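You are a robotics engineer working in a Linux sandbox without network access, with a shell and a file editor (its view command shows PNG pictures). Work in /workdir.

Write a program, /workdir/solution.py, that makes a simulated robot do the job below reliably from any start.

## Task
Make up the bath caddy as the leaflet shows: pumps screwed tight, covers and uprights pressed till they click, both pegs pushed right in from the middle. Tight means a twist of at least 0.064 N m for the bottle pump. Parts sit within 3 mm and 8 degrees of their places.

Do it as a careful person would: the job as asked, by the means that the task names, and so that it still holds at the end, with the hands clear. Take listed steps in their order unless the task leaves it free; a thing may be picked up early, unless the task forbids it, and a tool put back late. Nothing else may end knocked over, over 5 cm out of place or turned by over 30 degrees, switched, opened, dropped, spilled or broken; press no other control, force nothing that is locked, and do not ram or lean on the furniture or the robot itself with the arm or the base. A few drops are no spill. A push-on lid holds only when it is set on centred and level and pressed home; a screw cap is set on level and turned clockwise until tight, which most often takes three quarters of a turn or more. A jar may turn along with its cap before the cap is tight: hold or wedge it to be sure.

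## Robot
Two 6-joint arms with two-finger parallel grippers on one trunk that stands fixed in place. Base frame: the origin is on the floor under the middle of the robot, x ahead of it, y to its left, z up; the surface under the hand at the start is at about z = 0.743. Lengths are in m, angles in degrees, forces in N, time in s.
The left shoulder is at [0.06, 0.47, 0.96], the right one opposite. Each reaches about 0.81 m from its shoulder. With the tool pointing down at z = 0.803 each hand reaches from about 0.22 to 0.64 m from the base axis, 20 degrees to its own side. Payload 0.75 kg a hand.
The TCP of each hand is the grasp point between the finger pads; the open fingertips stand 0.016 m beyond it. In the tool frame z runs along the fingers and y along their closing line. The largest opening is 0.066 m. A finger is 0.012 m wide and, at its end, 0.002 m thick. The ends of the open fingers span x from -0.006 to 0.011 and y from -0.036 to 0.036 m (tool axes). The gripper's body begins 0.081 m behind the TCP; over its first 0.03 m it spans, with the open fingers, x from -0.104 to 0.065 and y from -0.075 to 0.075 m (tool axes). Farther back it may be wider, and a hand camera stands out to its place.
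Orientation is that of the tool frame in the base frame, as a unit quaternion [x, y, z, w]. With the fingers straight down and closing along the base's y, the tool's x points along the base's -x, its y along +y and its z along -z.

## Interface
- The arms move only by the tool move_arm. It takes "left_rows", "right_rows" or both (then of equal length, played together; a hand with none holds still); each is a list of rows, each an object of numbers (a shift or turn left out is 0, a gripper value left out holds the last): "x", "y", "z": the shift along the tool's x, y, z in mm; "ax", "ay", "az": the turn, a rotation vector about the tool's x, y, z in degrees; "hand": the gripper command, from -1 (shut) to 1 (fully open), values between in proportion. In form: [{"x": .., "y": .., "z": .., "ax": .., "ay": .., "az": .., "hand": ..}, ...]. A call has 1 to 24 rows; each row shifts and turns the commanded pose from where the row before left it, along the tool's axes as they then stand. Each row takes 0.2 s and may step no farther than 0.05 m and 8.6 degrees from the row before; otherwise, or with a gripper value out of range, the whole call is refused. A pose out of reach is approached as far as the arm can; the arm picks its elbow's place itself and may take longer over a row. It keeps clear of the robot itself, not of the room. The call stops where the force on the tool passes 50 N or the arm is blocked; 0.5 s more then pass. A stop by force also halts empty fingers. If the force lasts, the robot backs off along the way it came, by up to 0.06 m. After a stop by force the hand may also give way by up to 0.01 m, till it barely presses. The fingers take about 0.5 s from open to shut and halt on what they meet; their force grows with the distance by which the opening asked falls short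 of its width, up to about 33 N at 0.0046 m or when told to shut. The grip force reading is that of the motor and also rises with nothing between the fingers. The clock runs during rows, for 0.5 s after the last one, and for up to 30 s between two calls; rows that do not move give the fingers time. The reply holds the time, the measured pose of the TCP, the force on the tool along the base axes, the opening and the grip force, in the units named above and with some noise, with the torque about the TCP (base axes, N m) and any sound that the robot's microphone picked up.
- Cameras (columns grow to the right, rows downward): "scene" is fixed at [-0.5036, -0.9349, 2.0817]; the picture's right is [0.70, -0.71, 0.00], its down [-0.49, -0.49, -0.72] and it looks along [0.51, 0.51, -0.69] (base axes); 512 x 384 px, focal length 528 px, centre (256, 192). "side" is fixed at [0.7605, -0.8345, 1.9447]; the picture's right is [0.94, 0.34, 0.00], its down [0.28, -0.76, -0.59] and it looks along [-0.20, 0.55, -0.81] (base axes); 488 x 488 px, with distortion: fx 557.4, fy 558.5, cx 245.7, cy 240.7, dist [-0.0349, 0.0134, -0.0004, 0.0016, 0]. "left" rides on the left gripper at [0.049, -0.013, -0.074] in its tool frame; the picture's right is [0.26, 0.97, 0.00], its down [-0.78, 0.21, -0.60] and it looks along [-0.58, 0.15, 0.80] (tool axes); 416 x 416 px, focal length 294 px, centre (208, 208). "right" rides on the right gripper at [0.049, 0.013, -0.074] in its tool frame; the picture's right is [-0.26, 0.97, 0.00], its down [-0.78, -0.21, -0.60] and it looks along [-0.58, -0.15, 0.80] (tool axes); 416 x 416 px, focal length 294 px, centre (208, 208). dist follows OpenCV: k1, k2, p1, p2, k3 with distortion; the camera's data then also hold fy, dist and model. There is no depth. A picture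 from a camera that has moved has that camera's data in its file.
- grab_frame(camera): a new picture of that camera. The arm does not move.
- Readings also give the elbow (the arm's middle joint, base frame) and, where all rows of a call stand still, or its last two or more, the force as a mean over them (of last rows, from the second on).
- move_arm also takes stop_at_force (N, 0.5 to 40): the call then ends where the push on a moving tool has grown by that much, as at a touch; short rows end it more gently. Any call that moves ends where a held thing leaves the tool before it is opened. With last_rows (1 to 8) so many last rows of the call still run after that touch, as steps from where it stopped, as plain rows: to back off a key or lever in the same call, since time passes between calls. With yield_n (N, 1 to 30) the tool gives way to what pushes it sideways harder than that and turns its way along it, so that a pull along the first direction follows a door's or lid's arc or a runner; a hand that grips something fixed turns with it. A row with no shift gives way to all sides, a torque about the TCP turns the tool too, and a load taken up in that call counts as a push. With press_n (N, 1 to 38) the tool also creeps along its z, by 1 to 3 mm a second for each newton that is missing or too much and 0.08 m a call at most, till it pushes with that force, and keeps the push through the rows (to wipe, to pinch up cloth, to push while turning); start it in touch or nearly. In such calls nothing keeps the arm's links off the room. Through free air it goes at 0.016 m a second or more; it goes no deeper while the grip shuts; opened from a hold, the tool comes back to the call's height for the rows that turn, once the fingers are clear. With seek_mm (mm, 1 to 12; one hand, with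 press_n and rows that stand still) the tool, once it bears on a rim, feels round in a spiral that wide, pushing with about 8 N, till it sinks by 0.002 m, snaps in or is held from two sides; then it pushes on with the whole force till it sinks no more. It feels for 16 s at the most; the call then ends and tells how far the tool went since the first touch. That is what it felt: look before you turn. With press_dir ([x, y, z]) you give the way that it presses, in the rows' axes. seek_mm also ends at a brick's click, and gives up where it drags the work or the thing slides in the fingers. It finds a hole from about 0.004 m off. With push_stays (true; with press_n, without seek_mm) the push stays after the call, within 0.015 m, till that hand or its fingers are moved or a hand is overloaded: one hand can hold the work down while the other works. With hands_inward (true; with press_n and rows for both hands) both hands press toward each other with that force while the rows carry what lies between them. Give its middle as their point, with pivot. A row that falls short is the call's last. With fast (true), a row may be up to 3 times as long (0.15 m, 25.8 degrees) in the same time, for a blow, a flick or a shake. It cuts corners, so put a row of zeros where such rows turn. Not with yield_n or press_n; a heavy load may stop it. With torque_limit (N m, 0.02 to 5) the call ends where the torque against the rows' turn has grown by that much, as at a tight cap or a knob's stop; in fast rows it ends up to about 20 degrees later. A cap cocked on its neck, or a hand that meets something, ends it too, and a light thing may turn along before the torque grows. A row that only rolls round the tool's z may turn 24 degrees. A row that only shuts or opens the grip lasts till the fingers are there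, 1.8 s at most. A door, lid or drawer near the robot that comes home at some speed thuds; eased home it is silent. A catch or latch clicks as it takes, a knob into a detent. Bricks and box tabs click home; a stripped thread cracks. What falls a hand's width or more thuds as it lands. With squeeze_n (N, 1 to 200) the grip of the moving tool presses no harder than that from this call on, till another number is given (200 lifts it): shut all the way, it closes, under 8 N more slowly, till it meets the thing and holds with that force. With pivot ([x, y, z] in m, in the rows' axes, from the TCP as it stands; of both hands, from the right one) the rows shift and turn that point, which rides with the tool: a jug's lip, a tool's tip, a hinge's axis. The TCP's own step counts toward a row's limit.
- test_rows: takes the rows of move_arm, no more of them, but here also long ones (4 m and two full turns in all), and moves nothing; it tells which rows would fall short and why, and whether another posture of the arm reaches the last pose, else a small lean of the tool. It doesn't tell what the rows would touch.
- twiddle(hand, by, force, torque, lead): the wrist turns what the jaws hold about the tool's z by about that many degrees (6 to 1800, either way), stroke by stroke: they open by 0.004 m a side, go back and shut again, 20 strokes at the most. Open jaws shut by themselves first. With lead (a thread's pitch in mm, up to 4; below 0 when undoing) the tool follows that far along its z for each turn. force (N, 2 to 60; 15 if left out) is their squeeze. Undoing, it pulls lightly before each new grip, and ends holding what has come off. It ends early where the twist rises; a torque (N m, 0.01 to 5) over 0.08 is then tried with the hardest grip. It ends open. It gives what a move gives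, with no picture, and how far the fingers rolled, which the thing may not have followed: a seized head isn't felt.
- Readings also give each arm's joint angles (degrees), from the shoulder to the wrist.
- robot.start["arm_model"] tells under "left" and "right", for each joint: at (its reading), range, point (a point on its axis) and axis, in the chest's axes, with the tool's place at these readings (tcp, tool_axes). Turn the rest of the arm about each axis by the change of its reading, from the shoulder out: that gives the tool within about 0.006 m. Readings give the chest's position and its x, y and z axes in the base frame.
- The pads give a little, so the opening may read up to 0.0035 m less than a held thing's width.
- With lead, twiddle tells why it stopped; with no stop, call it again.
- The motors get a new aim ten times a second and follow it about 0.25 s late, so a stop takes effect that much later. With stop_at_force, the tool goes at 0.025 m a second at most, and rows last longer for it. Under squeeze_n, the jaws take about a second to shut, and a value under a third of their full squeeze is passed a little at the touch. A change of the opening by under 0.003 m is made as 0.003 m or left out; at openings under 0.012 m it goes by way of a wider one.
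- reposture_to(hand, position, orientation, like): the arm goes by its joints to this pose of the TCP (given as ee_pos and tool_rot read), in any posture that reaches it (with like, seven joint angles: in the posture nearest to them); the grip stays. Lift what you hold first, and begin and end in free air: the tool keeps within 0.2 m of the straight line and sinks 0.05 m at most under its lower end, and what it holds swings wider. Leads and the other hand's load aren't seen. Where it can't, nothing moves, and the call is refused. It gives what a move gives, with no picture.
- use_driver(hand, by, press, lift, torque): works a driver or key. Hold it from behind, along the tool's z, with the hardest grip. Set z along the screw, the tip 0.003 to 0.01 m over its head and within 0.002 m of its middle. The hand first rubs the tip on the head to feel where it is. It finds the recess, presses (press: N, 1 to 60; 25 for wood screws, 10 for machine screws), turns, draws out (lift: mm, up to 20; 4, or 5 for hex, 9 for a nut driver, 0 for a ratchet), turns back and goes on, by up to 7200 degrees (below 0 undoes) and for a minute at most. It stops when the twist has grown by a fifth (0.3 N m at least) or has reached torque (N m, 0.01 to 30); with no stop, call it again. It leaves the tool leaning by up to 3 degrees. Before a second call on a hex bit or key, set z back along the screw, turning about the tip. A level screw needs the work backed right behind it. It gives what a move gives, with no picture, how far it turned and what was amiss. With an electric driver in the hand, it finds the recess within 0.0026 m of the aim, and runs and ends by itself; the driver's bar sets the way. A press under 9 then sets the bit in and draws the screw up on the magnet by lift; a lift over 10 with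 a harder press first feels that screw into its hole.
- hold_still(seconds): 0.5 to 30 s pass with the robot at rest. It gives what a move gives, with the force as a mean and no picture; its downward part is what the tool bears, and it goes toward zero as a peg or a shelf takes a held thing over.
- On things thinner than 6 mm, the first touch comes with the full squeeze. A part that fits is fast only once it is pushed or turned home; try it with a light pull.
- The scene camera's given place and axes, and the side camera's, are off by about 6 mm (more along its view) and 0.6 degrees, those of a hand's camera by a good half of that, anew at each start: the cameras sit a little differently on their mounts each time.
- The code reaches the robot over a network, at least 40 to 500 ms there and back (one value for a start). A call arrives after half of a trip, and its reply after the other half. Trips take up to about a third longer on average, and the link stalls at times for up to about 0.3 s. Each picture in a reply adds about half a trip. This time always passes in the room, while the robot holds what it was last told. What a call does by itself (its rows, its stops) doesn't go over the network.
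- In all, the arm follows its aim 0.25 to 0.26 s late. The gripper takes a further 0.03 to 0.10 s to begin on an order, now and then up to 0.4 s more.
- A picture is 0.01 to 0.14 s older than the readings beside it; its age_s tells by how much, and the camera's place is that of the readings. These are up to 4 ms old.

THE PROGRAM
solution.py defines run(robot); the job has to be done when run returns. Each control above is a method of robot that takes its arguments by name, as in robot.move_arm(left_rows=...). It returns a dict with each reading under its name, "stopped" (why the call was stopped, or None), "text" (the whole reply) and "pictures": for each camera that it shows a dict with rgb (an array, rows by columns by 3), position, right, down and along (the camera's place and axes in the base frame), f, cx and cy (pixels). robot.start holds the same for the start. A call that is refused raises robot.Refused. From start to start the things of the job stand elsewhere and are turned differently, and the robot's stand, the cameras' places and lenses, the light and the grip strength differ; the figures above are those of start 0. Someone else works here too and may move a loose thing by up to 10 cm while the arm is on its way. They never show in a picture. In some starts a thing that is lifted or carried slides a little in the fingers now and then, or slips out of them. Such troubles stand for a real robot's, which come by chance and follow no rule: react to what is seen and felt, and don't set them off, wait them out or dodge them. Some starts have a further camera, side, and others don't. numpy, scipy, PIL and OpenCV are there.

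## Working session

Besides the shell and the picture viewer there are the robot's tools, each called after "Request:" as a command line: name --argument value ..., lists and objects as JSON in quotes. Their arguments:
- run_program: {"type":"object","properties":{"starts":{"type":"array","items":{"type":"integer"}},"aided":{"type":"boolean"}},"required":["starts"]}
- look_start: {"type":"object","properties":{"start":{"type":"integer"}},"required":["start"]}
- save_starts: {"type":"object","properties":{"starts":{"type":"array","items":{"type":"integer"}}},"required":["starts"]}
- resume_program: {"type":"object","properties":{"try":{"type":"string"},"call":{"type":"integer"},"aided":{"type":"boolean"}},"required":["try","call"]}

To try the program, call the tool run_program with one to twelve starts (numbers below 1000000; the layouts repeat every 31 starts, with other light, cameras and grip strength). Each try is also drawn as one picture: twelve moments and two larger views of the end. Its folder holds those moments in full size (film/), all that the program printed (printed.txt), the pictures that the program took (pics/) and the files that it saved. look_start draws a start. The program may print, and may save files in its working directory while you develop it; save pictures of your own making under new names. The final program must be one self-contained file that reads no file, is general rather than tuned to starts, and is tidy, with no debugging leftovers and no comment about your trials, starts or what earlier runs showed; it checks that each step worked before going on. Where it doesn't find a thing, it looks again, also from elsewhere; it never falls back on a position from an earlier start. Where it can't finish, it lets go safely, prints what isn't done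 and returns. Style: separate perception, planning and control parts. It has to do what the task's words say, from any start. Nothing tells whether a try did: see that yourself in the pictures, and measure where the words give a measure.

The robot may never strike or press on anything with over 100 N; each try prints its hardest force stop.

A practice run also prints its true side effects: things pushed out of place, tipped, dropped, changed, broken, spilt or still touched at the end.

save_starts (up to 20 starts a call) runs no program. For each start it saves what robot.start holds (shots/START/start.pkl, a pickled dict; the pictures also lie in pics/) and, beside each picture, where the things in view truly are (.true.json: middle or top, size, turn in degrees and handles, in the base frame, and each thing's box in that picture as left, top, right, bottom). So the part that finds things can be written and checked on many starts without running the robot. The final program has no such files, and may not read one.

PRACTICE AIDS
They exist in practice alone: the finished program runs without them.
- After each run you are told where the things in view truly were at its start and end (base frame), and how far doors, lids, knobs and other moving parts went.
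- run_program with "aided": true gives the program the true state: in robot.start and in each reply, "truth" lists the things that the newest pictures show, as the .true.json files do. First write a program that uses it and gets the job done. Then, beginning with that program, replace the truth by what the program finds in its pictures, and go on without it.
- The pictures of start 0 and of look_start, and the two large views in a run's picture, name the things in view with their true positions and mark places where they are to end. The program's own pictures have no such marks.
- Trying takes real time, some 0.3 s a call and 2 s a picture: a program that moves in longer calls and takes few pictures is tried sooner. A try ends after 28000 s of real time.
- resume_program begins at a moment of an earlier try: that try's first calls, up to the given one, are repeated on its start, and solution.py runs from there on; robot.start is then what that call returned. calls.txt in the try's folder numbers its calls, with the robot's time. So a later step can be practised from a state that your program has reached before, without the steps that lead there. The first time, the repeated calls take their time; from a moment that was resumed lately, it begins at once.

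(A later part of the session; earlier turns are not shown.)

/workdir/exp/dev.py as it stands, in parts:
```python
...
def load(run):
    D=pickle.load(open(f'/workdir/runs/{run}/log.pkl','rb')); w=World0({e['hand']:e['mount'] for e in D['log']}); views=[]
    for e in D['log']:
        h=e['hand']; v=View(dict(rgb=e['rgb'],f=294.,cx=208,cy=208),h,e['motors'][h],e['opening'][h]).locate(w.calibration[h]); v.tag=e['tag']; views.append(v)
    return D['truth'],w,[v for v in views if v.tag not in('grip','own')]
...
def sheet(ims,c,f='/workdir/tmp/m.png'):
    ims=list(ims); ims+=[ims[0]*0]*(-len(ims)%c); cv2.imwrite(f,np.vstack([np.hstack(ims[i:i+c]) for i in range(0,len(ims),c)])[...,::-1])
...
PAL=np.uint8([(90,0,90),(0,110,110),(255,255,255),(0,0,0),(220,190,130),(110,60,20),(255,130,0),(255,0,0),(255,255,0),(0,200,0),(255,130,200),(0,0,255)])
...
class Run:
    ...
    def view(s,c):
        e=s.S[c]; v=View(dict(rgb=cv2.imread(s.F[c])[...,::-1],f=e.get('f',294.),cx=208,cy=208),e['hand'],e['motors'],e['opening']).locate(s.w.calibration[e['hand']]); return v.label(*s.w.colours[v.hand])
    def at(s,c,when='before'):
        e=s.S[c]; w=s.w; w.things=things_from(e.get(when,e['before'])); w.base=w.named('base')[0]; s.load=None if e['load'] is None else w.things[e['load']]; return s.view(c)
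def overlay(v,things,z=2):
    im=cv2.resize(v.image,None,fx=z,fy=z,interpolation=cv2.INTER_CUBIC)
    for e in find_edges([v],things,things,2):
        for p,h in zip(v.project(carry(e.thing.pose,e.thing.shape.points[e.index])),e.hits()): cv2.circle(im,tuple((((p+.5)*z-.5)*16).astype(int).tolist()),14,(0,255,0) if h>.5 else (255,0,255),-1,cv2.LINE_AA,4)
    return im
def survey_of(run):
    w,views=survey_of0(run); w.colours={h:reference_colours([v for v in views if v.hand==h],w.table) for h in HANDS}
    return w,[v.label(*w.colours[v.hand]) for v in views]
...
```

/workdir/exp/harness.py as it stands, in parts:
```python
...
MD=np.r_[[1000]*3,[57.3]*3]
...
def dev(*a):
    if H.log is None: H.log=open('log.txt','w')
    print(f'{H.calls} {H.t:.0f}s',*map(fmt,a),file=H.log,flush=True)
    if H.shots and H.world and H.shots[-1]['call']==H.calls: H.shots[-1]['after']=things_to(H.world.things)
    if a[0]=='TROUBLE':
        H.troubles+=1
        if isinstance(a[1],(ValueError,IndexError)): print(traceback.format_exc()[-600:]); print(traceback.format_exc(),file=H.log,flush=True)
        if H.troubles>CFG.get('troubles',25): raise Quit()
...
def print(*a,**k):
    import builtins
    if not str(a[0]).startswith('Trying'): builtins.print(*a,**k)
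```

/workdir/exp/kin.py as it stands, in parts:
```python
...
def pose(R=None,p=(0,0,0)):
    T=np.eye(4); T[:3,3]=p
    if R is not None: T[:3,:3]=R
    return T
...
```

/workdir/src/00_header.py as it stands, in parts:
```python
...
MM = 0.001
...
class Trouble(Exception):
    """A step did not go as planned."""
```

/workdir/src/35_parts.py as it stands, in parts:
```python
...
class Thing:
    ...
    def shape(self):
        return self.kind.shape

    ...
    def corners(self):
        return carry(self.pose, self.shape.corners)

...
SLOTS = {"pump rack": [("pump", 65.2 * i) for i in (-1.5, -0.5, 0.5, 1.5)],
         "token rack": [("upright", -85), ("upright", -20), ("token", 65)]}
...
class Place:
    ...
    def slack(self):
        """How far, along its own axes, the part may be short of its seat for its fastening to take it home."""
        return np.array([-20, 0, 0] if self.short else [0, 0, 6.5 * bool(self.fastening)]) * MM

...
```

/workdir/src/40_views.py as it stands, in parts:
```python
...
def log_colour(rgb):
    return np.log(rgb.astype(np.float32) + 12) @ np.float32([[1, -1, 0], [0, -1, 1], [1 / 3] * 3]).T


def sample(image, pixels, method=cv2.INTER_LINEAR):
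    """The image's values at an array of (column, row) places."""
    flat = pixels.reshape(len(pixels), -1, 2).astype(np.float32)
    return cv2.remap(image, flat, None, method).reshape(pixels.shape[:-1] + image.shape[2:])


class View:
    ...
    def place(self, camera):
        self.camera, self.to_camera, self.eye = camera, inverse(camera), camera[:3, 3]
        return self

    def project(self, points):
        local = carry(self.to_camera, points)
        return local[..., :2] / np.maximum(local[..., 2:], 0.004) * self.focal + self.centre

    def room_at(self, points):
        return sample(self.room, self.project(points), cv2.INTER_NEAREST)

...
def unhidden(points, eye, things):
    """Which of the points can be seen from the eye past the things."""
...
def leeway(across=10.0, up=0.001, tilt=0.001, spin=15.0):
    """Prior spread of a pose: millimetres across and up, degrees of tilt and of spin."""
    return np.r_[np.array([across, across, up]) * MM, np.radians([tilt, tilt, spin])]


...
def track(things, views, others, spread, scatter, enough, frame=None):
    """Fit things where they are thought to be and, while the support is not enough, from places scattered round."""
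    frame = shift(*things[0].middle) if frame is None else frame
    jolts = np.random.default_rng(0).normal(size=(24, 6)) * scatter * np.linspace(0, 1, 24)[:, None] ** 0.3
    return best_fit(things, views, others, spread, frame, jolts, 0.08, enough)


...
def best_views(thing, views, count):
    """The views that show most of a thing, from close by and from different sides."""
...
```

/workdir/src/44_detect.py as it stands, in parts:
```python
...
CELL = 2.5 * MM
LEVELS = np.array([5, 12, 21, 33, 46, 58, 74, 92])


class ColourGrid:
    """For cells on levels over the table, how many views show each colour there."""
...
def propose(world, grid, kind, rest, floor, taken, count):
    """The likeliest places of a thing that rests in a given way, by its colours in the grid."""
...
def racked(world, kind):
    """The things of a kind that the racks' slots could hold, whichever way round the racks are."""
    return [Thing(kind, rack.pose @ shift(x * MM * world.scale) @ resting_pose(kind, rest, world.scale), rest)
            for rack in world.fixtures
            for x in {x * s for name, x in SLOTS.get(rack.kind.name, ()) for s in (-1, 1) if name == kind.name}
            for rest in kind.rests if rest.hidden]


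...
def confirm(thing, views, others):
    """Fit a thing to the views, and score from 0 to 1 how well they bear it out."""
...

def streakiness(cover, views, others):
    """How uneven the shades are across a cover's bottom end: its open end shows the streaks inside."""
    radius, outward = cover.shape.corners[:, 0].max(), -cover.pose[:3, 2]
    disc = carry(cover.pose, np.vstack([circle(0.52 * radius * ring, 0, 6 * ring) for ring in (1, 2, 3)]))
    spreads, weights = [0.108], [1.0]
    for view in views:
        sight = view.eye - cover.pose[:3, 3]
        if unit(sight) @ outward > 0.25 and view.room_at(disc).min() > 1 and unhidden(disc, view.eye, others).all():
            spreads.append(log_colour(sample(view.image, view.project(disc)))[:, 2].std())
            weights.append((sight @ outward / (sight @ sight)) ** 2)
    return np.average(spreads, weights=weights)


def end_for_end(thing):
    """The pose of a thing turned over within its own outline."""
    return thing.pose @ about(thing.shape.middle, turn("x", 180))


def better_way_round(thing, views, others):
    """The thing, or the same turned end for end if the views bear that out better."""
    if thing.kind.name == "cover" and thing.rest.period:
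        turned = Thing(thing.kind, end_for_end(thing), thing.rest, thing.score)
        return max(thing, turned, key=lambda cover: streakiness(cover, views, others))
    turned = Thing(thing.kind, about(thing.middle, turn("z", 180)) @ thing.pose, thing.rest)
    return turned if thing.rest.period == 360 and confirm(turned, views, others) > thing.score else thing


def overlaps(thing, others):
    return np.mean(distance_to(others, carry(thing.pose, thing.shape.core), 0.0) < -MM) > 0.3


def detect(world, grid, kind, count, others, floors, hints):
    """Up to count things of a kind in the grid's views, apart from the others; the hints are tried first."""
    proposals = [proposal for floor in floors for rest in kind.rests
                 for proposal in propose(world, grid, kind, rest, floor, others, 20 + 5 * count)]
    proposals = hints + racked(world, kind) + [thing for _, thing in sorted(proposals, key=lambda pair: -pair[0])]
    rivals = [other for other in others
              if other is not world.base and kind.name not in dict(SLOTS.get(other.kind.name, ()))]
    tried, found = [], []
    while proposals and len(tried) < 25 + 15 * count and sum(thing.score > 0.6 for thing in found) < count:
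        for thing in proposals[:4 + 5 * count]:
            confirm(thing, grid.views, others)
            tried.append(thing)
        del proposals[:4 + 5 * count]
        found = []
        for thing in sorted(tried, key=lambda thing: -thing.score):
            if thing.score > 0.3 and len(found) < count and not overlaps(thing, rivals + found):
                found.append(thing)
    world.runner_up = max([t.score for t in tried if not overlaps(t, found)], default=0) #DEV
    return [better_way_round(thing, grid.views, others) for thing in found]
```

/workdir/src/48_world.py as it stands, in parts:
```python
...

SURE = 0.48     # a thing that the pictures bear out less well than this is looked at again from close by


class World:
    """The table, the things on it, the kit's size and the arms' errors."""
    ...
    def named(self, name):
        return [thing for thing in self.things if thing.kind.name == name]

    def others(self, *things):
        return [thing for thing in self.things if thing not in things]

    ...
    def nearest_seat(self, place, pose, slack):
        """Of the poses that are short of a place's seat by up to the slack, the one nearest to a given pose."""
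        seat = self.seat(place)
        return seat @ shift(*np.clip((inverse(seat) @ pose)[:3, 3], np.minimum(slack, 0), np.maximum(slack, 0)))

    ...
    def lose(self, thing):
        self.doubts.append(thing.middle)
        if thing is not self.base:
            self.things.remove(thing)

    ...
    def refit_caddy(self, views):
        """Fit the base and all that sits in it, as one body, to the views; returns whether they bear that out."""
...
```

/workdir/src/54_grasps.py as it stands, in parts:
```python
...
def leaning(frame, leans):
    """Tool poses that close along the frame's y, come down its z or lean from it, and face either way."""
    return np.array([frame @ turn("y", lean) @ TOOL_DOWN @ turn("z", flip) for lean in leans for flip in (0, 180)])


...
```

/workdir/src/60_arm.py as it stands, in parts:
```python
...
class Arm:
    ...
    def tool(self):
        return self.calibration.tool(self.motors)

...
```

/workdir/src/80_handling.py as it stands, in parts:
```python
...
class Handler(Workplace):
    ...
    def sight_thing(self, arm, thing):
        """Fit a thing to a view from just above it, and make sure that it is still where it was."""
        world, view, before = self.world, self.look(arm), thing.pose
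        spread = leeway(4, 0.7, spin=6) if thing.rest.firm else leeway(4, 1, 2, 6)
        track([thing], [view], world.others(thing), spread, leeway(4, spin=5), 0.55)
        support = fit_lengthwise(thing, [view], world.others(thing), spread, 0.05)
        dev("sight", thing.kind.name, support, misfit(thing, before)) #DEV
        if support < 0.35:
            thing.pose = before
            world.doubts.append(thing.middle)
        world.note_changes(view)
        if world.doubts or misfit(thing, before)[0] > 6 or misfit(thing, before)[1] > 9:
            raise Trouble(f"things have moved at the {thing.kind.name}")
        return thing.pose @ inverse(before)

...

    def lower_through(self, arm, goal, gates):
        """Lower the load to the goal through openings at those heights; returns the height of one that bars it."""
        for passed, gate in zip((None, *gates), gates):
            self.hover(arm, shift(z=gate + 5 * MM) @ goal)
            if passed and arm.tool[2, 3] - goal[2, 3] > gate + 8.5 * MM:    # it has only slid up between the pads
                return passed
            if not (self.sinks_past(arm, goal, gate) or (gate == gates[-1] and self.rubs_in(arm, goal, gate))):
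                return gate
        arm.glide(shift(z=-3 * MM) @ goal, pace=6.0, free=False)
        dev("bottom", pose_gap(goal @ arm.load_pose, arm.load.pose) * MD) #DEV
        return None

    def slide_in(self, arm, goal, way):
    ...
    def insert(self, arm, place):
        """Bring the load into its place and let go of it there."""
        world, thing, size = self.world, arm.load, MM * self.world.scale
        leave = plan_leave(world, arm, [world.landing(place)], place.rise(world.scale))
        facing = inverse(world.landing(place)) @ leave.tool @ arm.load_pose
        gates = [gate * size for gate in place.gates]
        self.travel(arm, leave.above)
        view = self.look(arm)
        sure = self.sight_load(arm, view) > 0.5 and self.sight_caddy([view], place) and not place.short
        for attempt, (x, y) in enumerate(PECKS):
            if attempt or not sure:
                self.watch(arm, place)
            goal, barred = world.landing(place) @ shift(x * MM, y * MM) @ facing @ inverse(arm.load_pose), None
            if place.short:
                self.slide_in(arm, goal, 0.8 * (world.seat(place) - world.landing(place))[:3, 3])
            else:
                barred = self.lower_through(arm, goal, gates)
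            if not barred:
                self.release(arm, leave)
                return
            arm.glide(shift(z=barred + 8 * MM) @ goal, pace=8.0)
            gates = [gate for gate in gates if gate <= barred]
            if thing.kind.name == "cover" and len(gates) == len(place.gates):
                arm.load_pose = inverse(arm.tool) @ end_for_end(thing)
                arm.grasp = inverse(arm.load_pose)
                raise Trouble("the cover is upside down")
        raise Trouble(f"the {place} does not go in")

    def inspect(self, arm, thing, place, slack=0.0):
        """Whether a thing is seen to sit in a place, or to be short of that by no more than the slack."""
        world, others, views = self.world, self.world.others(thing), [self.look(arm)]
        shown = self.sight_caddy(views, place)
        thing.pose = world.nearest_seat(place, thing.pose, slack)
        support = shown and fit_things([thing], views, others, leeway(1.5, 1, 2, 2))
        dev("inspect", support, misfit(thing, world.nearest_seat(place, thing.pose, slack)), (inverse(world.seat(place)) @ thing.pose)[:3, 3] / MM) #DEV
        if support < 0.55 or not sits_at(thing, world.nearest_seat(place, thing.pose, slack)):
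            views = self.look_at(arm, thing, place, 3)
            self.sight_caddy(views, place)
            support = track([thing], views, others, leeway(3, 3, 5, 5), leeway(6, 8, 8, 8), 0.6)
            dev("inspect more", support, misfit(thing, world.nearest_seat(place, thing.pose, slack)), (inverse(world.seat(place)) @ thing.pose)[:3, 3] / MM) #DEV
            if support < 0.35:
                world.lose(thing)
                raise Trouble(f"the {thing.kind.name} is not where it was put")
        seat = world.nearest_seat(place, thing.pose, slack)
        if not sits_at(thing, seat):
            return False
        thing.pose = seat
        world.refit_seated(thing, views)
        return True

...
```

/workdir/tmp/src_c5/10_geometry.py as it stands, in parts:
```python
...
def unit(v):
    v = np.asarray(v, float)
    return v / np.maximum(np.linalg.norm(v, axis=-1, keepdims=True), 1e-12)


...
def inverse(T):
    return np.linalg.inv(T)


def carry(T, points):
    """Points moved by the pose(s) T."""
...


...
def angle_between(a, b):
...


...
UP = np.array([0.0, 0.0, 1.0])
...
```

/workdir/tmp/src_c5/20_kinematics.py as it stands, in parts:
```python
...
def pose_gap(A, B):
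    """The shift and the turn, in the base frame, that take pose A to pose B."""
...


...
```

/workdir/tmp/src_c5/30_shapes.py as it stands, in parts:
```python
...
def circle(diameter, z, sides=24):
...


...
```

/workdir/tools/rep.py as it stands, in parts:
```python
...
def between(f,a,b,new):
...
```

```bash
cd /workdir && cat exp/redet.py; cat exp/dev.py; sed -n 205,226p runs/047_start59/calls.txt | cut -c1-100
```

```text
# redo the detection on stored surveys; writes runs/<run>/world.pkl anew when asked with +
exec(open('/workdir/exp/dev.py').read())
for r in sys.argv[1:]:
    save=r.endswith('+'); r=r.rstrip('+'); w,views=survey_of(r); old=w.things; w.things=[w.base]; w.doubts=[]; t0=time.time()
    w.take_stock(views)
    moved=[t.kind.name for t in w.things if min([np.linalg.norm(o.middle-t.middle) for o in old if o.kind.name==t.kind.name],default=1)>(.012 if t.kind.name=='leaflet' else .004)]
    print(r,' '.join(f'{t.kind.name[:3]}{t.score*100:.0f}' for t in w.things if t.score<.66),'lack',[k for k in KINDS if w.lacking(KINDS[k])],'moved',moved,'%.0fs'%(time.time()-t0))
    if save: world_to(w,f'/workdir/runs/{r}/world.pkl',**{k:w.extra[k] for k in ('views',) if k in w.extra})
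import sys,pickle,glob,time,os
for f in sorted(glob.glob('/workdir/src/*.py')): exec(compile(open(f).read(),f,'exec'))
np.set_printoptions(precision=2,suppress=True,linewidth=220)
def World0(mounts):
    w=World(pickle.load(open('/workdir/shots/0/start.pkl','rb'))); w.calibration={h:Calibration(h,mounts[h]) for h in HANDS}; return w
def load(run):
    D=pickle.load(open(f'/workdir/runs/{run}/log.pkl','rb')); w=World0({e['hand']:e['mount'] for e in D['log']}); views=[]
    for e in D['log']:
        h=e['hand']; v=View(dict(rgb=e['rgb'],f=294.,cx=208,cy=208),h,e['motors'][h],e['opening'][h]).locate(w.calibration[h]); v.tag=e['tag']; views.append(v)
    return D['truth'],w,[v for v in views if v.tag not in('grip','own')]
def ortho(views,z,x0=.2,x1=.92,y0=-.7,y1=.7,res=.0015):
    nx,ny=int((x1-x0)/res),int((y1-y0)/res); S=[];W=[]
    for v in views:
        m=flatten(v,v.room,(x0,y0),(nx,ny),res,z,cv2.INTER_NEAREST)>0
        S.append(np.where(m[...,None],flatten(v,v.image,(x0,y0),(nx,ny),res,z),255)); W.append(m)
    S=np.sort(np.array(S),0); c=np.sum(W,0); out=np.take_along_axis(S,np.broadcast_to((c//2)[None,...,None],(1,ny,nx,3)),0)[0]
    return out.transpose(1,0,2)[::-1,::-1].copy(),lambda X:np.c_[ny-1-(X[:,1]-y0)/res,nx-1-(X[:,0]-x0)/res]
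def draw(im,pr,things):
    for t in things:
        for c in t.shape.solids: cv2.polylines(im,[cv2.convexHull((pr(carry(t.pose,c))*16).astype('i4'))],True,(255,0,255),1,cv2.LINE_AA,4)
        if t.kind.name in('upright','cover'): cv2.circle(im,tuple(pr(carry(t.pose,[[0,0,t.shape.corners[:,2].max()]]))[0].astype(int).tolist()),3,(0,255,0),-1)
def sheet(ims,c,f='/workdir/tmp/m.png'):
    ims=list(ims); ims+=[ims[0]*0]*(-len(ims)%c); cv2.imwrite(f,np.vstack([np.hstack(ims[i:i+c]) for i in range(0,len(ims),c)])[...,::-1])
def virt(v,p,half,size,up=UP):
    e=v.eye; z=unit(p-e); x=unit(np.cross(z,up)); Rv=np.array([x,np.cross(z,x),z]); f=size/2/half*np.linalg.norm(p-e)
    Kv=np.array([[f,0,size/2],[0,f,size/2],[0,0,1]]); K=np.array([[294,0,207.5],[0,294,207.5],[0,0,1]])
    im=cv2.warpPerspective(v.image,K@v.to_camera[:3,:3]@Rv.T@np.linalg.inv(Kv),(size,size),flags=cv2.INTER_CUBIC|cv2.WARP_INVERSE_MAP)
    def pr(X): Y=(X-e)@Rv.T@Kv.T; return Y[...,:2]/Y[...,2:]
    return im,pr
def compare(w,truth):
    pairs=[(t,min((a for a in w.things if all(p in t['name'] for p in a.kind.name.split()) and ('cover' in t['name'])==(a.kind.name=='cover')),key=lambda a:np.linalg.norm(a.middle-t['centre']),default=None)) for t in truth]
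    ok=[(np.array(t['centre']),a.middle) for t,a in pairs if a and np.linalg.norm(a.middle-t['centre'])<.02]; A,B=map(np.array,zip(*ok))
    R=Rotation.align_vectors(A-A.mean(0),B-B.mean(0))[0]; s=''; E=[]
    for t,a in pairs:
        e=np.linalg.norm(R.apply(a.middle-B.mean(0))+A.mean(0)-t['centre'])*1000 if a else 999; E.append(e)
        dt=abs(angle_between(a.pose[:3,2],UP)-t['tilt']) if a else 0
        if e>2.5 or dt>4: s+=f" !{t['name']} {e:.0f}mm {dt:.0f}deg"
    return f'off {(B-A).mean(0)*1000} med {np.median(E):.1f}'+s
PAL=np.uint8([(90,0,90),(0,110,110),(255,255,255),(0,0,0),(220,190,130),(110,60,20),(255,130,0),(255,0,0),(255,255,0),(0,200,0),(255,130,200),(0,0,255)])
exec(open('/workdir/exp/state.py').read())
MD=np.r_[[1000]*3,[57.3]*3]
class Run:
    def __init__(s,run):
        s.d=f'/workdir/runs/{run}'; s.w=world_from(s.d+'/world.pkl'); s.S={e['call']:e for e in pickle.load(open(s.d+'/shots.pkl','rb'))}
        fs=sorted((f for f in glob.glob(s.d+'/pics/*.png')),key=lambda f:int(os.path.basename(f).split('_')[0])); s.F=dict(zip(list(s.S)[::-1],fs[::-1]))
    def view(s,c):
        e=s.S[c]; v=View(dict(rgb=cv2.imread(s.F[c])[...,::-1],f=e.get('f',294.),cx=208,cy=208),e['hand'],e['motors'],e['opening']).locate(s.w.calibration[e['hand']]); return v.label(*s.w.colours[v.hand])
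    def at(s,c,when='before'):
        e=s.S[c]; w=s.w; w.things=things_from(e.get(when,e['before'])); w.base=w.named('base')[0]; s.load=None if e['load'] is None else w.things[e['load']]; return s.view(c)
def overlay(v,things,z=2):
    im=cv2.resize(v.image,None,fx=z,fy=z,interpolation=cv2.INTER_CUBIC)
    for e in find_edges([v],things,things,2):
        for p,h in zip(v.project(carry(e.thing.pose,e.thing.shape.points[e.index])),e.hits()): cv2.circle(im,tuple((((p+.5)*z-.5)*16).astype(int).tolist()),14,(0,255,0) if h>.5 else (255,0,255),-1,cv2.LINE_AA,4)
    return im
def survey_of(run):
    w,views=survey_of0(run); w.colours={h:reference_colours([v for v in views if v.hand==h],w.table) for h in HANDS}
    return w,[v.label(*w.colours[v.hand]) for v in views]
def survey_of0(run):
    d=f'/workdir/runs/{run}'
    if os.path.exists(d+'/shots.pkl'):
        R=Run(run); return R.w,[R.view(c) for g in R.w.extra['views'] for c in g]
    _,_,views=load(run); w=world_from(d+'/world.pkl')
    return w,[v.locate(w.calibration[v.hand]).label(*w.colours[v.hand]) for v in views]
SURVEYS=[os.path.basename(d) for p in ('011','028','032','036','037') for d in sorted(glob.glob(f'/workdir/runs/{p}_start*'),key=lambda s:int(s.split('start')[1]))]
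205 393.4 s grab_frame
206 398.6 s move_arm
207 398.7 s grab_frame
208 401.6 s move_arm
209 401.6 s grab_frame
210 404.3 s move_arm
211 405.1 s reposture_to
212 405.2 s grab_frame
213 409.1 s move_arm
214 409.2 s grab_frame
215 411.8 s move_arm
216 411.8 s grab_frame
217 415.0 s move_arm
218 415.1 s grab_frame
219 418.9 s move_arm
220 419.0 s grab_frame
221 424.8 s move_arm
222 427.4 s move_arm
223 428.1 s reposture_to
224 428.2 s grab_frame
225 433.8 s move_arm
226 433.8 s grab_frame
```

```bash
cd /workdir && export OMP_NUM_THREADS=1 && cat > exp/s59.py <<'E'
exec(open('/workdir/exp/dev.py').read())
R=Run('047_start59'); w=R.w
R.at(224); views=[R.view(c) for c in (209,212,214,216,218,220,224)]
soap=w.named('black soap')[0]; print(soap.middle/MM,w.table/MM, w.base.middle/MM)
w.refit_caddy(best_views(w.base,views,5))
w.things=w.others(soap)
area=np.array([soap.middle-0.25,soap.middle+0.25])[:,:2]
grid=ColourGrid(views,w.table,w.things,area)
deck=w.base.corners[:,2].max()-w.table
for floor in (0,deck):
  for i,rest in enumerate(soap.kind.rests):
    P=propose(w,grid,soap.kind,rest,floor,w.things,25)
    out=[]
    for s,t in P:
        m=t.middle; confirm(t,views,w.things); out.append((t.score,s,m,t.middle))
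    for o in sorted(out,key=lambda o:-o[0])[:2]: print(round(floor,3),i,len(P),'score %.2f prop %.2f'%o[:2],o[2]/MM,o[3]/MM)
ims=[v.image for v in views[:4]]+[PAL[v.labels] for v in views[:4]]
sheet(ims,4)
E
python exp/s59.py
```

```text
[374.22 -59.48 777.63] 746.7081858802027 [409.9  -41.48 761.62]
0 0 4 score 0.11 prop 0.13 [351.72 -74.48 777.41] [348.63 -70.14 777.41]
0 0 4 score 0.09 prop 0.19 [339.22 -66.98 777.41] [340.64 -67.13 777.41]
0 2 5 score 0.17 prop 0.23 [346.72 -66.98 772.45] [346.88 -67.49 772.45]
0 2 5 score 0.15 prop 0.20 [346.72 -66.98 772.45] [349.6  -66.87 772.45]
0.029 0 6 score 0.17 prop 0.16 [356.72 -51.98 806.73] [359.01 -49.77 806.73]
0.029 0 6 score 0.15 prop 0.18 [351.72 -69.48 806.73] [351.53 -67.24 806.73]
0.029 1 10 score 0.28 prop 0.62 [364.22 -59.48 790.5 ] [364.09 -61.37 790.5 ]
0.029 1 10 score 0.16 prop 0.32 [364.22 -59.48 790.5 ] [364.65 -58.96 790.5 ]
0.029 2 7 score 0.20 prop 0.17 [376.72 -51.98 801.77] [376.14 -52.56 801.77]
0.029 2 7 score 0.19 prop 0.35 [369.22 -74.48 801.77] [369.01 -72.16 801.77]
```

View /workdir/tmp/m.png

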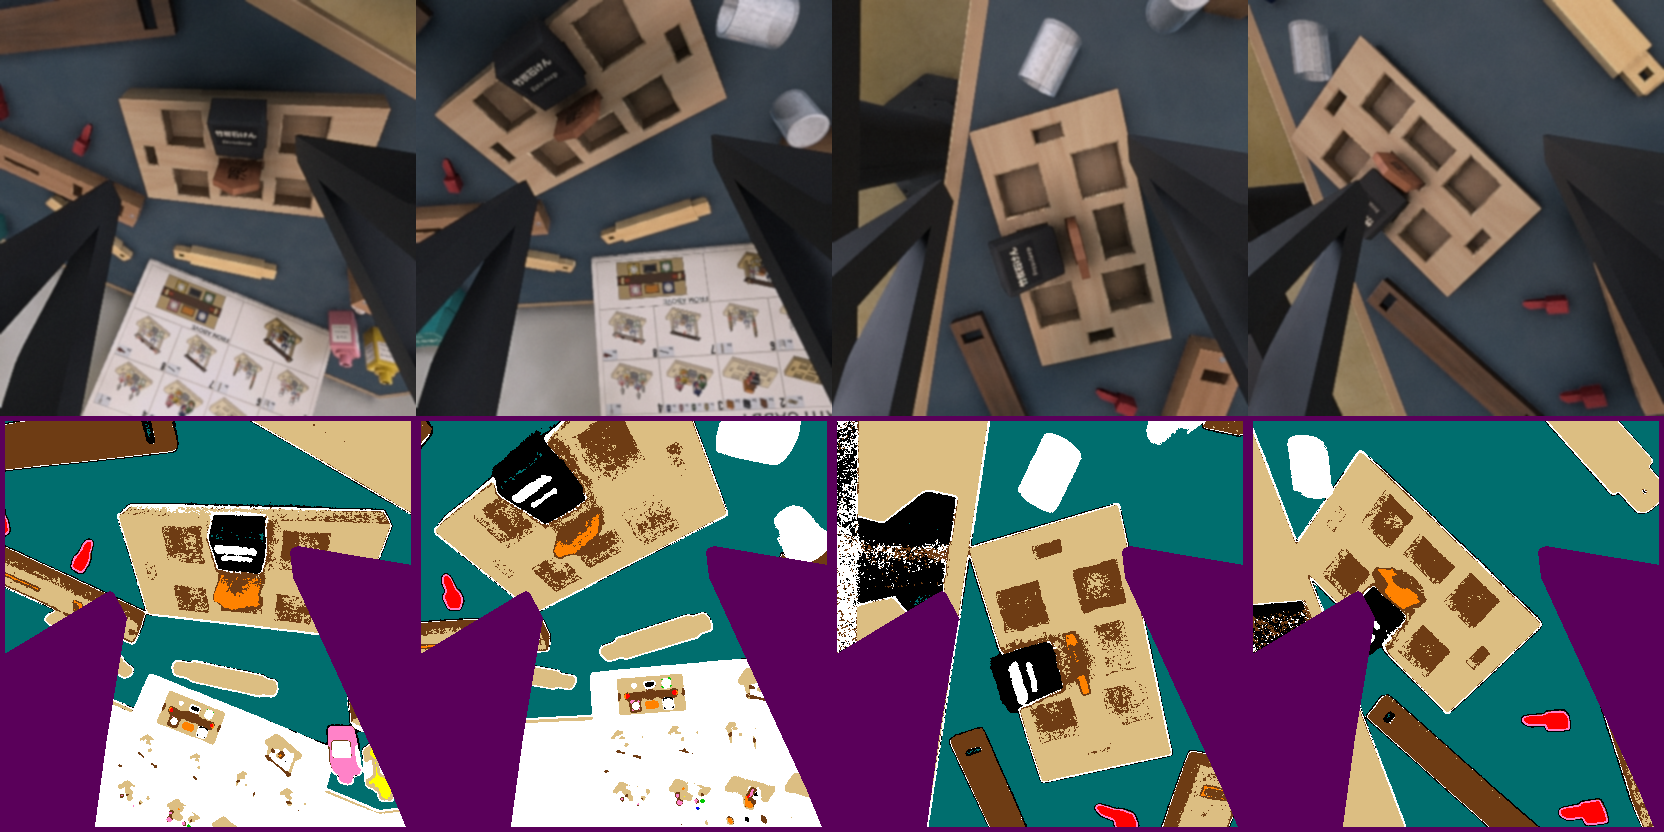

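```bash
cd /workdir && export OMP_NUM_THREADS=1 && cat > exp/s59b.py <<'E'
exec(open('/workdir/exp/dev.py').read())
R=Run('047_start59'); w=R.w
R.at(224); views=[R.view(c) for c in (209,212,214,216,218,220,224)]
soap=w.named('black soap')[0]
w.refit_caddy(best_views(w.base,views,5))
w.things=w.others(soap)
area=np.array([soap.middle-0.25,soap.middle+0.25])[:,:2]
grid=ColourGrid(views,w.table,w.things,area)
deck=w.base.corners[:,2].max()-w.table
P=sorted([p for floor in (0,deck) for rest in soap.kind.rests for p in propose(w,grid,soap.kind,rest,floor,w.things,25)],key=lambda p:-p[0])
best=None
for s,t in P[:5]:
    confirm(t,views,w.things); s0=t.score; t0=time.time()
    t.rest=replace(t.rest,firm=False)
    for k in range(2):
        e=track([t],best_views(t,views,4),w.things,leeway(8,8,15,15),leeway(6,8,20,8),0.6)
        print('  ',e)
    confirm(t,views,w.things); print('%.2f %.2f -> %.2f'%(s,s0,t.score),t.middle/MM,angle_between(t.pose[:3,2],UP),time.time()-t0)
    if best is None or t.score>best.score: best=t
sheet([overlay(v,w.things+[best],1) for v in views[:4]],4)
E
python exp/s59b.py
```

```text
   0.5976062889492597
   0.607578896104364
0.62 0.28 -> 0.60 [363.56 -60.68 788.08] 118.67466636062933 0.44585680961608887
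   0.33346053484536003
   0.436275004832226
0.44 0.15 -> 0.39 [367.25 -57.46 777.97] 94.34890625415072 0.7428698539733887
   0.28762432128267207
   0.6018064262118614
0.38 0.12 -> 0.61 [363.56 -60.71 788.02] 118.59380395700107 0.7011415958404541
   0.208132673658433
   0.1975380658466654
0.35 0.19 -> 0.21 [370.82 -74.67 808.84] 92.63592961145244 0.735410213470459
   0.32875332934184004
   0.4296566443177353
0.32 0.16 -> 0.39 [367.14 -57.52 778.19] 94.47171638771873 0.781865119934082
```

View /workdir/tmp/m.png

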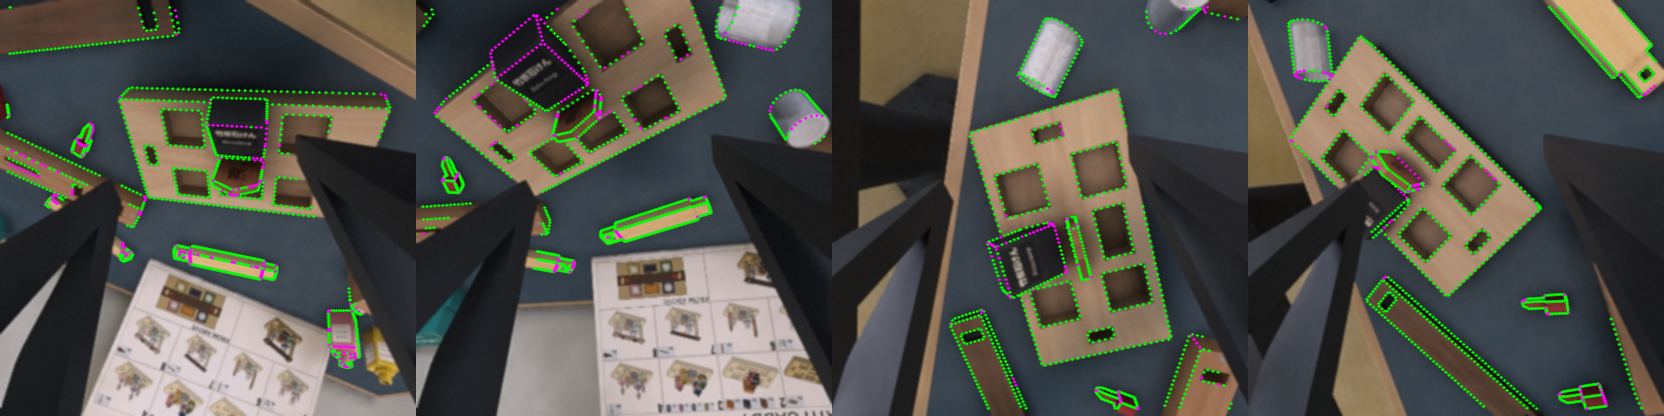

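```bash
cd /workdir && export OMP_NUM_THREADS=1 && python - <<'E'
import json,glob
t=set()
for f in glob.glob('shots/*/pics/*scene*.true.json'):
    d=json.load(open(f)); d=d if isinstance(d,list) else d.get('things',d)
    for x in d:
        if 'soap' in x['name']: t.add((x['name'],round(x['tilt'])))
print(len(glob.glob('shots/*')),t)
E
cat > exp/soapface.py <<'E'
exec(open('/workdir/exp/dev.py').read())
ims=[]
for r in ('047_start59','047_start70','046_start95','046_start52'):
    w,views=survey_of(r)
    for name in ('black soap','orange soap'):
        t=w.named(name)[0]; hx,hy,hz=t.shape.corners.max(0)
        for face in ((0,1),(0,-1),(1,0),(-1,0)):
            n=t.pose[:3,:3]@[*face,0]
            u,z=np.meshgrid(np.linspace(-1,1,100),np.linspace(1,0,120))
            P=np.stack([u*hx if face[0]==0 else np.full_like(u,face[0]*hx),u*hy if face[1]==0 else np.full_like(u,face[1]*hy),z*hz],-1); P=carry(t.pose,P)
            ok=[v for v in views if v.room_at(P[::20,::20]).min()>0]
            v=max(ok,key=lambda v:unit(v.eye-t.middle)@n/np.linalg.norm(v.eye-t.middle))
            ims.append(sample(v.image,v.project(P))*np.uint8(unit(v.eye-t.middle)@n>0.15))
sheet(ims,8)
E
python exp/soapface.py
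```

```text
35 {('orange wrapped soap', 0), ('black wrapped soap', 0)}
```

View /workdir/tmp/m.png

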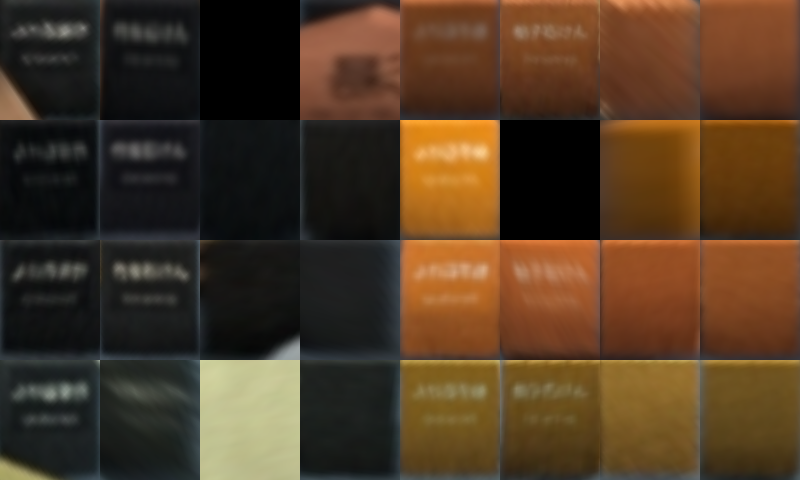

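```bash
cd /workdir && cp -r src tmp/src_ctx12 && tools/ed <<'E'
between('44_','def streakiness','def end_for_end','''def leaning(thing, views, others):
    """The thing in whichever tilted pose near its own the views bear out best, as if propped on something."""
    thing = Thing(thing.kind, thing.pose, replace(thing.rest, firm=False))
    for _ in range(2):
        track([thing], best_views(thing, views, 4), others, leeway(8, 8, 15, 15), leeway(6, 8, 20, 8), 0.6)
    confirm(thing, views, others)
    return thing


def marks(thing):
    """Patches, with their outward normals, that tell a thing's like ends apart: a cover's mouth, a soap's print."""
    x, y, z = thing.shape.corners.max(0)
    if thing.kind.name == "cover":
        return [(np.vstack([circle(0.52 * x * ring, 0, 6 * ring) for ring in (1, 2, 3)]), -UP)]
    band = np.array([(u * x, y, v * z) for u in np.linspace(-0.7, 0.7, 10) for v in (0.62, 0.74, 0.86)])
    return [(band * [1, s, 1], np.array([0, s, 0])) for s in (-1, 1) if thing.kind.name.endswith("soap")]


def streakiness(thing, views, others):
    """How uneven the shades are where a thing should have its marks."""
    spreads, weights = [0.108], [1.0]
    for (patch, normal), view in itertools.product(marks(thing), views):
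        points, outward = carry(thing.pose, patch), thing.pose[:3, :3] @ normal
        sight = view.eye - points.mean(0)
        if unit(sight) @ outward > 0.25 and view.room_at(points).min() > 1 and unhidden(points, view.eye, others).all():
            spreads.append(log_colour(sample(view.image, view.project(points)))[:, 2].std())
            weights.append((sight @ outward / (sight @ sight)) ** 2)
    return np.average(spreads, weights=weights)


''')
rep('44_','''    if thing.kind.name == "cover" and thing.rest.period:
        turned = Thing(thing.kind, end_for_end(thing), thing.rest, thing.score)
        return max(thing, turned, key=lambda cover: streakiness(cover, views, others))
''','''    if marks(thing) and thing.pose[2, 2] < 0.9:
        turned = Thing(thing.kind, end_for_end(thing), thing.rest, thing.score)
        return max(thing, turned, key=lambda either: streakiness(either, views, others))
''')
between('44_','def detect(','    world.runner_up','''def sunk_into(thing, base):
    """Whether a thing reaches deeper into the base than the pockets go."""
    corners = carry(inverse(base.pose), thing.corners)
    within = np.all(np.abs(corners[:, :2]) < base.shape.corners.max(0)[:2] - 5 * MM, axis=1)
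    return np.any(within & (corners[:, 2] < 3 * MM))


def likeliest(things, rivals, least_score):
    """Those of the things, best first, that the views bear out and that leave each other and the rivals room."""
    found = []
    for thing in sorted(things, key=lambda thing: -thing.score):
        if thing.score > least_score and not overlaps(thing, rivals + found):
            found.append(thing)
    return found


def detect(world, grid, kind, count, others, floors, hints):
    """Up to count things of a kind in the grid's views, apart from the others; the hints are tried first."""
    proposals = [proposal for floor in floors for rest in kind.rests
                 for proposal in propose(world, grid, kind, rest, floor, others, 20 + 5 * count)]
    proposals = hints + racked(world, kind) + [thing for _, thing in sorted(proposals, key=lambda pair: -pair[0])]
    rivals = [other for other in others
              if other is not world.base and kind.name not in dict(SLOTS.get(other.kind.name, ()))]
    tried, found, batch = [], [], 4 + 5 * count
    for first in range(0, min(len(proposals), 25 + 15 * count), batch):
        tried += [thing for thing in proposals[first:first + batch]
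                  if confirm(thing, grid.views, others) and not sunk_into(thing, world.base)]
        if len(likeliest(tried, rivals, 0.6)) >= count:
            break
    sure = likeliest(tried, rivals, SURE)
    if len(sure) < count and len(floors) > 1:
        seeds = [thing for thing in tried if thing.score > 0.1 and not overlaps(thing, rivals + sure)]
        tried += [thing for thing in (leaning(seed, grid.views, others) for seed in seeds[:4])
                  if thing.score > SURE and not sunk_into(thing, world.base)]
    found = likeliest(tried, rivals, 0.3)[:count]
''')
rep('44_','''    tried, found, batch = [], [], 4 + 5 * count
''','''    tried, batch = [], 4 + 5 * count
''','''LEVELS = np.array([5, 12, 21, 33, 46, 58, 74, 92])
''','''LEVELS = np.array([5, 12, 21, 33, 46, 58, 74, 92])
SURE = 0.48     # a thing that the pictures bear out less well than this is looked at again from close by
''')
rep('48_','''SURE = 0.48     # a thing that the pictures bear out less well than this is looked at again from close by


''','')
rep('80_','''    def lower_through(self, arm, goal, gates):''','''    def lower_through(self, arm, goal, gates, slack):''',
'''        dev("bottom", pose_gap(goal @ arm.load_pose, arm.load.pose) * MD) #DEV
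        return None
''','''        dev("bottom", pose_gap(goal @ arm.load_pose, arm.load.pose) * MD) #DEV
        return gates[-1] if arm.tool[2, 3] - goal[2, 3] > 5 * MM + slack else None
''','barred = self.lower_through(arm, goal, gates)','barred = self.lower_through(arm, goal, gates, place.slack[2])',
'if support < 0.55 or not sits_at','if support < 0.68 or not sits_at',
'''            if support < 0.35:
                world.lose(thing)''','''            if support < 0.5 or sunk_into(thing, world.base):
                world.lose(thing)''')
E
for x in "036_start25 200 216" "040_start5 195 210" "040_start8 205 330" "040_start10 310 325" "040_start48 160 176"; do set -- $x; echo == $1; tools/lg $1 $2 $3 'MOVE|gate|bottom|inspect|TROUBLE|watch|load' | cut -c1-120 | head -30; done
```

```text
== 036_start25
205 watch 0.76 [-1.6 -0.2 1.4 -0.5 -0.6 0.7] foot [1.7 -0 -1.8 0.2 -0.6 -0.8]
209 gate 23.2 [0.8 0.6 17.6 0.1 -0.1 0.1]
210 bottom [3.8 5.1 16.2 1.5 -0.7 -0.2]
215 inspect 0.58 [1.3 3.5] [1.8 2.1 0.3]
215 MOVE black soap left 29 final cost 0.98 3.44 at [589.8 156.2 771.9] tilt 15.0 q [-30 55 53 -3 57 10]
== 040_start5
195 load 0.87 [0.5 0.1 0.3 -0 -0.8 0] op 49.3
197 load 0.71 [-0 -0.1 0.6 0 3.9 -0.1] op 49.3
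202 gate 21.9 [-0.8 -0.6 15.1 -0.2 0.2 -0.1]
203 bottom [1.1 1.7 15 0.3 -0.2 -0.1]
208 inspect 0.79 [1.6 1.7] [-2 -0.5 -1]
208 MOVE blue bottle left 3 final cost 0.45 0.83 at [383.9 329.5 783.2] tilt 15.0 q [-15 21 118 -21 46 117]
== 040_start8
206 load 0.74 [6 0.9 3.4 -0.8 10.5 2.8] op 50.0
208 load 0.56 [-1.7 -1.2 2.7 -0.3 -4.7 -2.3] op 49.7
211 gate 21.0 [3 -0.6 13.3 0 -0.6 -0.3]
212 bottom [7 0.9 7.8 0.7 -1.3 -0.4]
217 inspect 0.32 [1.4 1.1] [-0.6 -0.6 0]
223 inspect more 0.39 [9.4 6.8] [3.1 6.9 -8.2]
223 TROUBLE the back orange soap does not sit right
223 MOVE orange soap left 184 final cost 1.83 2.96 at [426.4 0.8 757] tilt 21.0 q [-57 50 67 19 49 117]
237 load 0.56 [-0.1 0.4 1.3 0.6 -2.8 0.2] op 47.6
239 load 0.41 [-2.7 -0.2 2.5 -0.2 -7.6 -0.6] op 47.6
248 watch 0.17 [0.6 -0.7 -0.7 0.1 -0.1 -0] foot [-0.7 0.2 0.9 -0.1 0.1 0.1]
253 gate 21.0 [0.1 2 9.3 0.3 -0.1 0.3]
254 bottom [0.3 -0.1 -3.4 0 -0.1 0.1]
259 inspect 0.48 [2.2 1] [1.3 -0.9 1.1]
265 inspect more 0.26 [3.8 5] [-3 -1.4 -3.4]
265 TROUBLE the orange soap is not where it was put
280 MOVE orange soap left 196 via cost 1.23 8.95 at [434.4 2 770.5] tilt 15.0 q [-54 57 53 12 59 133]
290 load 0.64 [-2.3 -0.4 8.4 -0.3 -1.1 -0.3] op 47.3
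293 load 0.67 [-0 0.5 0.1 0.3 -0.1 0.2] op 47.3
297 MOVE orange soap left 162 final cost 1.80 3.01 at [478.6 567.7 743.8] tilt 45.0 q [28 58 69 -30 89 145]
307 load 0.90 [0 0.1 0.5 0.1 0.2 -0] op 47.3
311 load 0.91 [0.1 0.1 -0.1 -0 0.1 -0.1] op 47.3
316 gate 21.0 [-0.4 0.7 10 0.3 0.1 -0.2]
317 bottom [0.6 0.1 -2 0.1 -0.1 -0.2]
322 inspect 0.78 [1.1 1.7] [-1.3 0.1 -0.9]
322 MOVE blue bottle left 0 final cost 0.12 0.17 at [292.8 366.2 772.3] tilt 0.00 q [-24 9 140 0 30 -8]
== 040_start10
314 gate 21.5 [0.4 2.5 19.2 0.4 -0.5 0.3]
317 gate 21.5 [-0.7 0.2 11.4 -0.1 0.1 0.2]
318 bottom [1.1 2.5 7.5 0.6 -0.4 -0]
323 inspect 0.88 [1 0.7] [0.1 0 -0.9]
323 MOVE blue bottle left 0 final cost 0.06 0.13 at [585 330.1 781.2] tilt 0.00 q [-15 50 62 -0 68 -1]
== 040_start48
164 load 0.77 [0.5 0 -0.6 -0.2 1.6 -0] op 7.20
166 load 0.67 [-0.7 0.5 -0.4 0.5 -3.5 0.1] op 7.20
168 gate 22.9 [0.7 0.5 13.6 0.1 0.1 -0.1]
169 bottom [2.1 2.3 6.3 0.6 -0.2 0]
174 inspect 0.80 [1.8 2] [-2.9 0.8 -0.1]
174 MOVE black soap right 156 final cost 0.47 0.92 at [465.6 -158 763.2] tilt 0.00 q [37 44 75 -0 61 45]
```

```bash
cd /workdir && tools/ed <<'E'
rep('80_','''    def lower_through(self, arm, goal, gates, slack):''','''    def lower_through(self, arm, goal, gates, shortfall):''',
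'> 5 * MM + slack else None','> shortfall else None',
'barred = self.lower_through(arm, goal, gates, place.slack[2])','barred = self.lower_through(arm, goal, gates, place.slack[2] + (5 + 4 * attempt) * MM)',
'''        thing.pose = world.nearest_seat(place, thing.pose, slack)
        support = shown''','''        expected = thing.pose = world.nearest_seat(place, thing.pose, slack)
        support = shown''',
'''                world.lose(thing)
                raise Trouble(f"the {thing.kind.name} is not where it was put")''','''                thing.pose, thing.place = expected, None
                world.doubts.append(thing.middle)
                raise Trouble(f"the {thing.kind.name} is not seen where it was put")''')
E
grep -n "def lose" -A5 src/48_world.py; tools/lg 047_start91 205 262 | cut -c1-140; echo; tools/lg 047_start112 825 900 | cut -c1-140
```

```text
105:    def lose(self, thing):
106-        self.doubts.append(thing.middle)
107-        if thing is not self.base:
108-            self.things.remove(thing)
109-
110-    def take_stock(self, views):
207 caddy 0.92 85 [-0.8 0 -0.2 0 0.1 -0.1]
207 inspect 0.64 [0.5 0.6] [0.1 -0 -0.3]
207 ===== front black soap cpu 74 real 571
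207 MOVE black soap right 156 final cost 0.48 0.93 at [363.6 -194.2 761.5] tilt 0.00 q [43 29 106 -0 45 -69]
210 sight black soap 0.32 [1.4 1.6]
210 TROUBLE things have moved at the black soap
225 MOVE black soap right 157 final cost 0.48 0.94 at [363.7 -194.3 761.5] tilt 0.00 q [43 29 106 0 45 -69]
228 sight black soap 0.31 [1.3 0.3]
228 TROUBLE things have moved at the black soap
245 MOVE black soap right 158 final cost 0.56 1.12 at [363.4 -194.1 761.5] tilt 15.0 q [49 33 100 -16 55 -52]
248 sight black soap 0.33 [0.9 1.1]
248 TROUBLE things have moved at the black soap

825 caddy 0.71 221 [-0 -0.6 -0.7 -0.2 -0 0]
825 host [0.3 -0.1 0]
828 press 10 [0.7 0.2 0.3 0.3 -0.1 -0.1] [2.2 1.4 14.1]
829 press 17 [0.5 -0.1 0.2 0.2 -0 -0.1] [3.1 3.4 19.2]
830    >> heard: snap
830 press 24 [0.5 -0.2 -1.1 0.3 -0.1 -0.1] [3.9 5.4 26.6]
834 caddy 0.65 214 [-0.3 0.2 0.6 0 -0.1 -0]
834 host [-0.1 0.1 -0]
834 inspect 0.90 [1.5 0.3] [1.1 0.4 -1]
834 ===== left upright cpu 133 real 2983
834 PUSH upright right cost 2.90 tilt 31.7 at [697.6 -353.5 750.9] -56.0 to [636.1 -262.3 750.9] -56.0
836 sight upright 0.54 [18 0.9]
836 TROUBLE things have moved at the upright
836 PUSH upright right cost 3.08 tilt 27.7 at [686.9 -339 750.8] -55.1 to [634.5 -263.8 750.8] -55.1
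838 sight upright 0.38 [18.5 1.7]
838 TROUBLE things have moved at the upright
838 PUSH upright right cost 2.28 tilt 21.3 at [696.1 -355 750.4] -53.4 to [710.9 -334.2 750.4] -17.4
840 sight upright 0.41 [28.9 3]
840 TROUBLE things have moved at the upright
840 PUSH upright right cost 3.06 tilt 26.0 at [681.9 -329.8 750.4] -56.5 to [641.4 -268.7 750.4] -56.5
842 sight upright 0.31 [3 3.3]
842 TROUBLE things have moved at the upright
859 PUSH upright right cost 2.62 tilt 20.3 at [696.9 -353.2 750.9] -56.1 to [712.7 -333 750.9] -20.1
861 sight upright 0.41 [28.3 0.8]
861 TROUBLE things have moved at the upright
861 PUSH upright right cost 4.52 tilt 26.0 at [681 -329.8 751.3] -56.9 to [650.9 -283.7 751.3] -56.9
863 sight upright 0.30 [2.5 2.2]
863 TROUBLE things have moved at the upright
878 PUSH upright right cost 2.15 tilt 15.2 at [696.8 -352.9 750.9] -56.1 to [714.1 -335.1 750.9] -32.1
880 sight upright 0.39 [1.4 0.1]
881 pushed [-3.2 1.9 -6.5 0.1 0.8 0.2]
882 pushed [2.2 0.2 5.9 0.1 -0.7 -0]
```

```bash
cd /workdir && export OMP_NUM_THREADS=1 && cat > exp/s91.py <<'E'
exec(open('/workdir/exp/dev.py').read())
ims=[]
for r,cs in (('047_start91',(210,248)),('047_start112',(836,861))):
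    R=Run(r)
    for c in cs:
        v=R.at(c); ims+=[overlay(v,R.w.things,1),PAL[v.labels]]
sheet(ims,4)
E
python exp/s91.py
```

```text
(no output)
```

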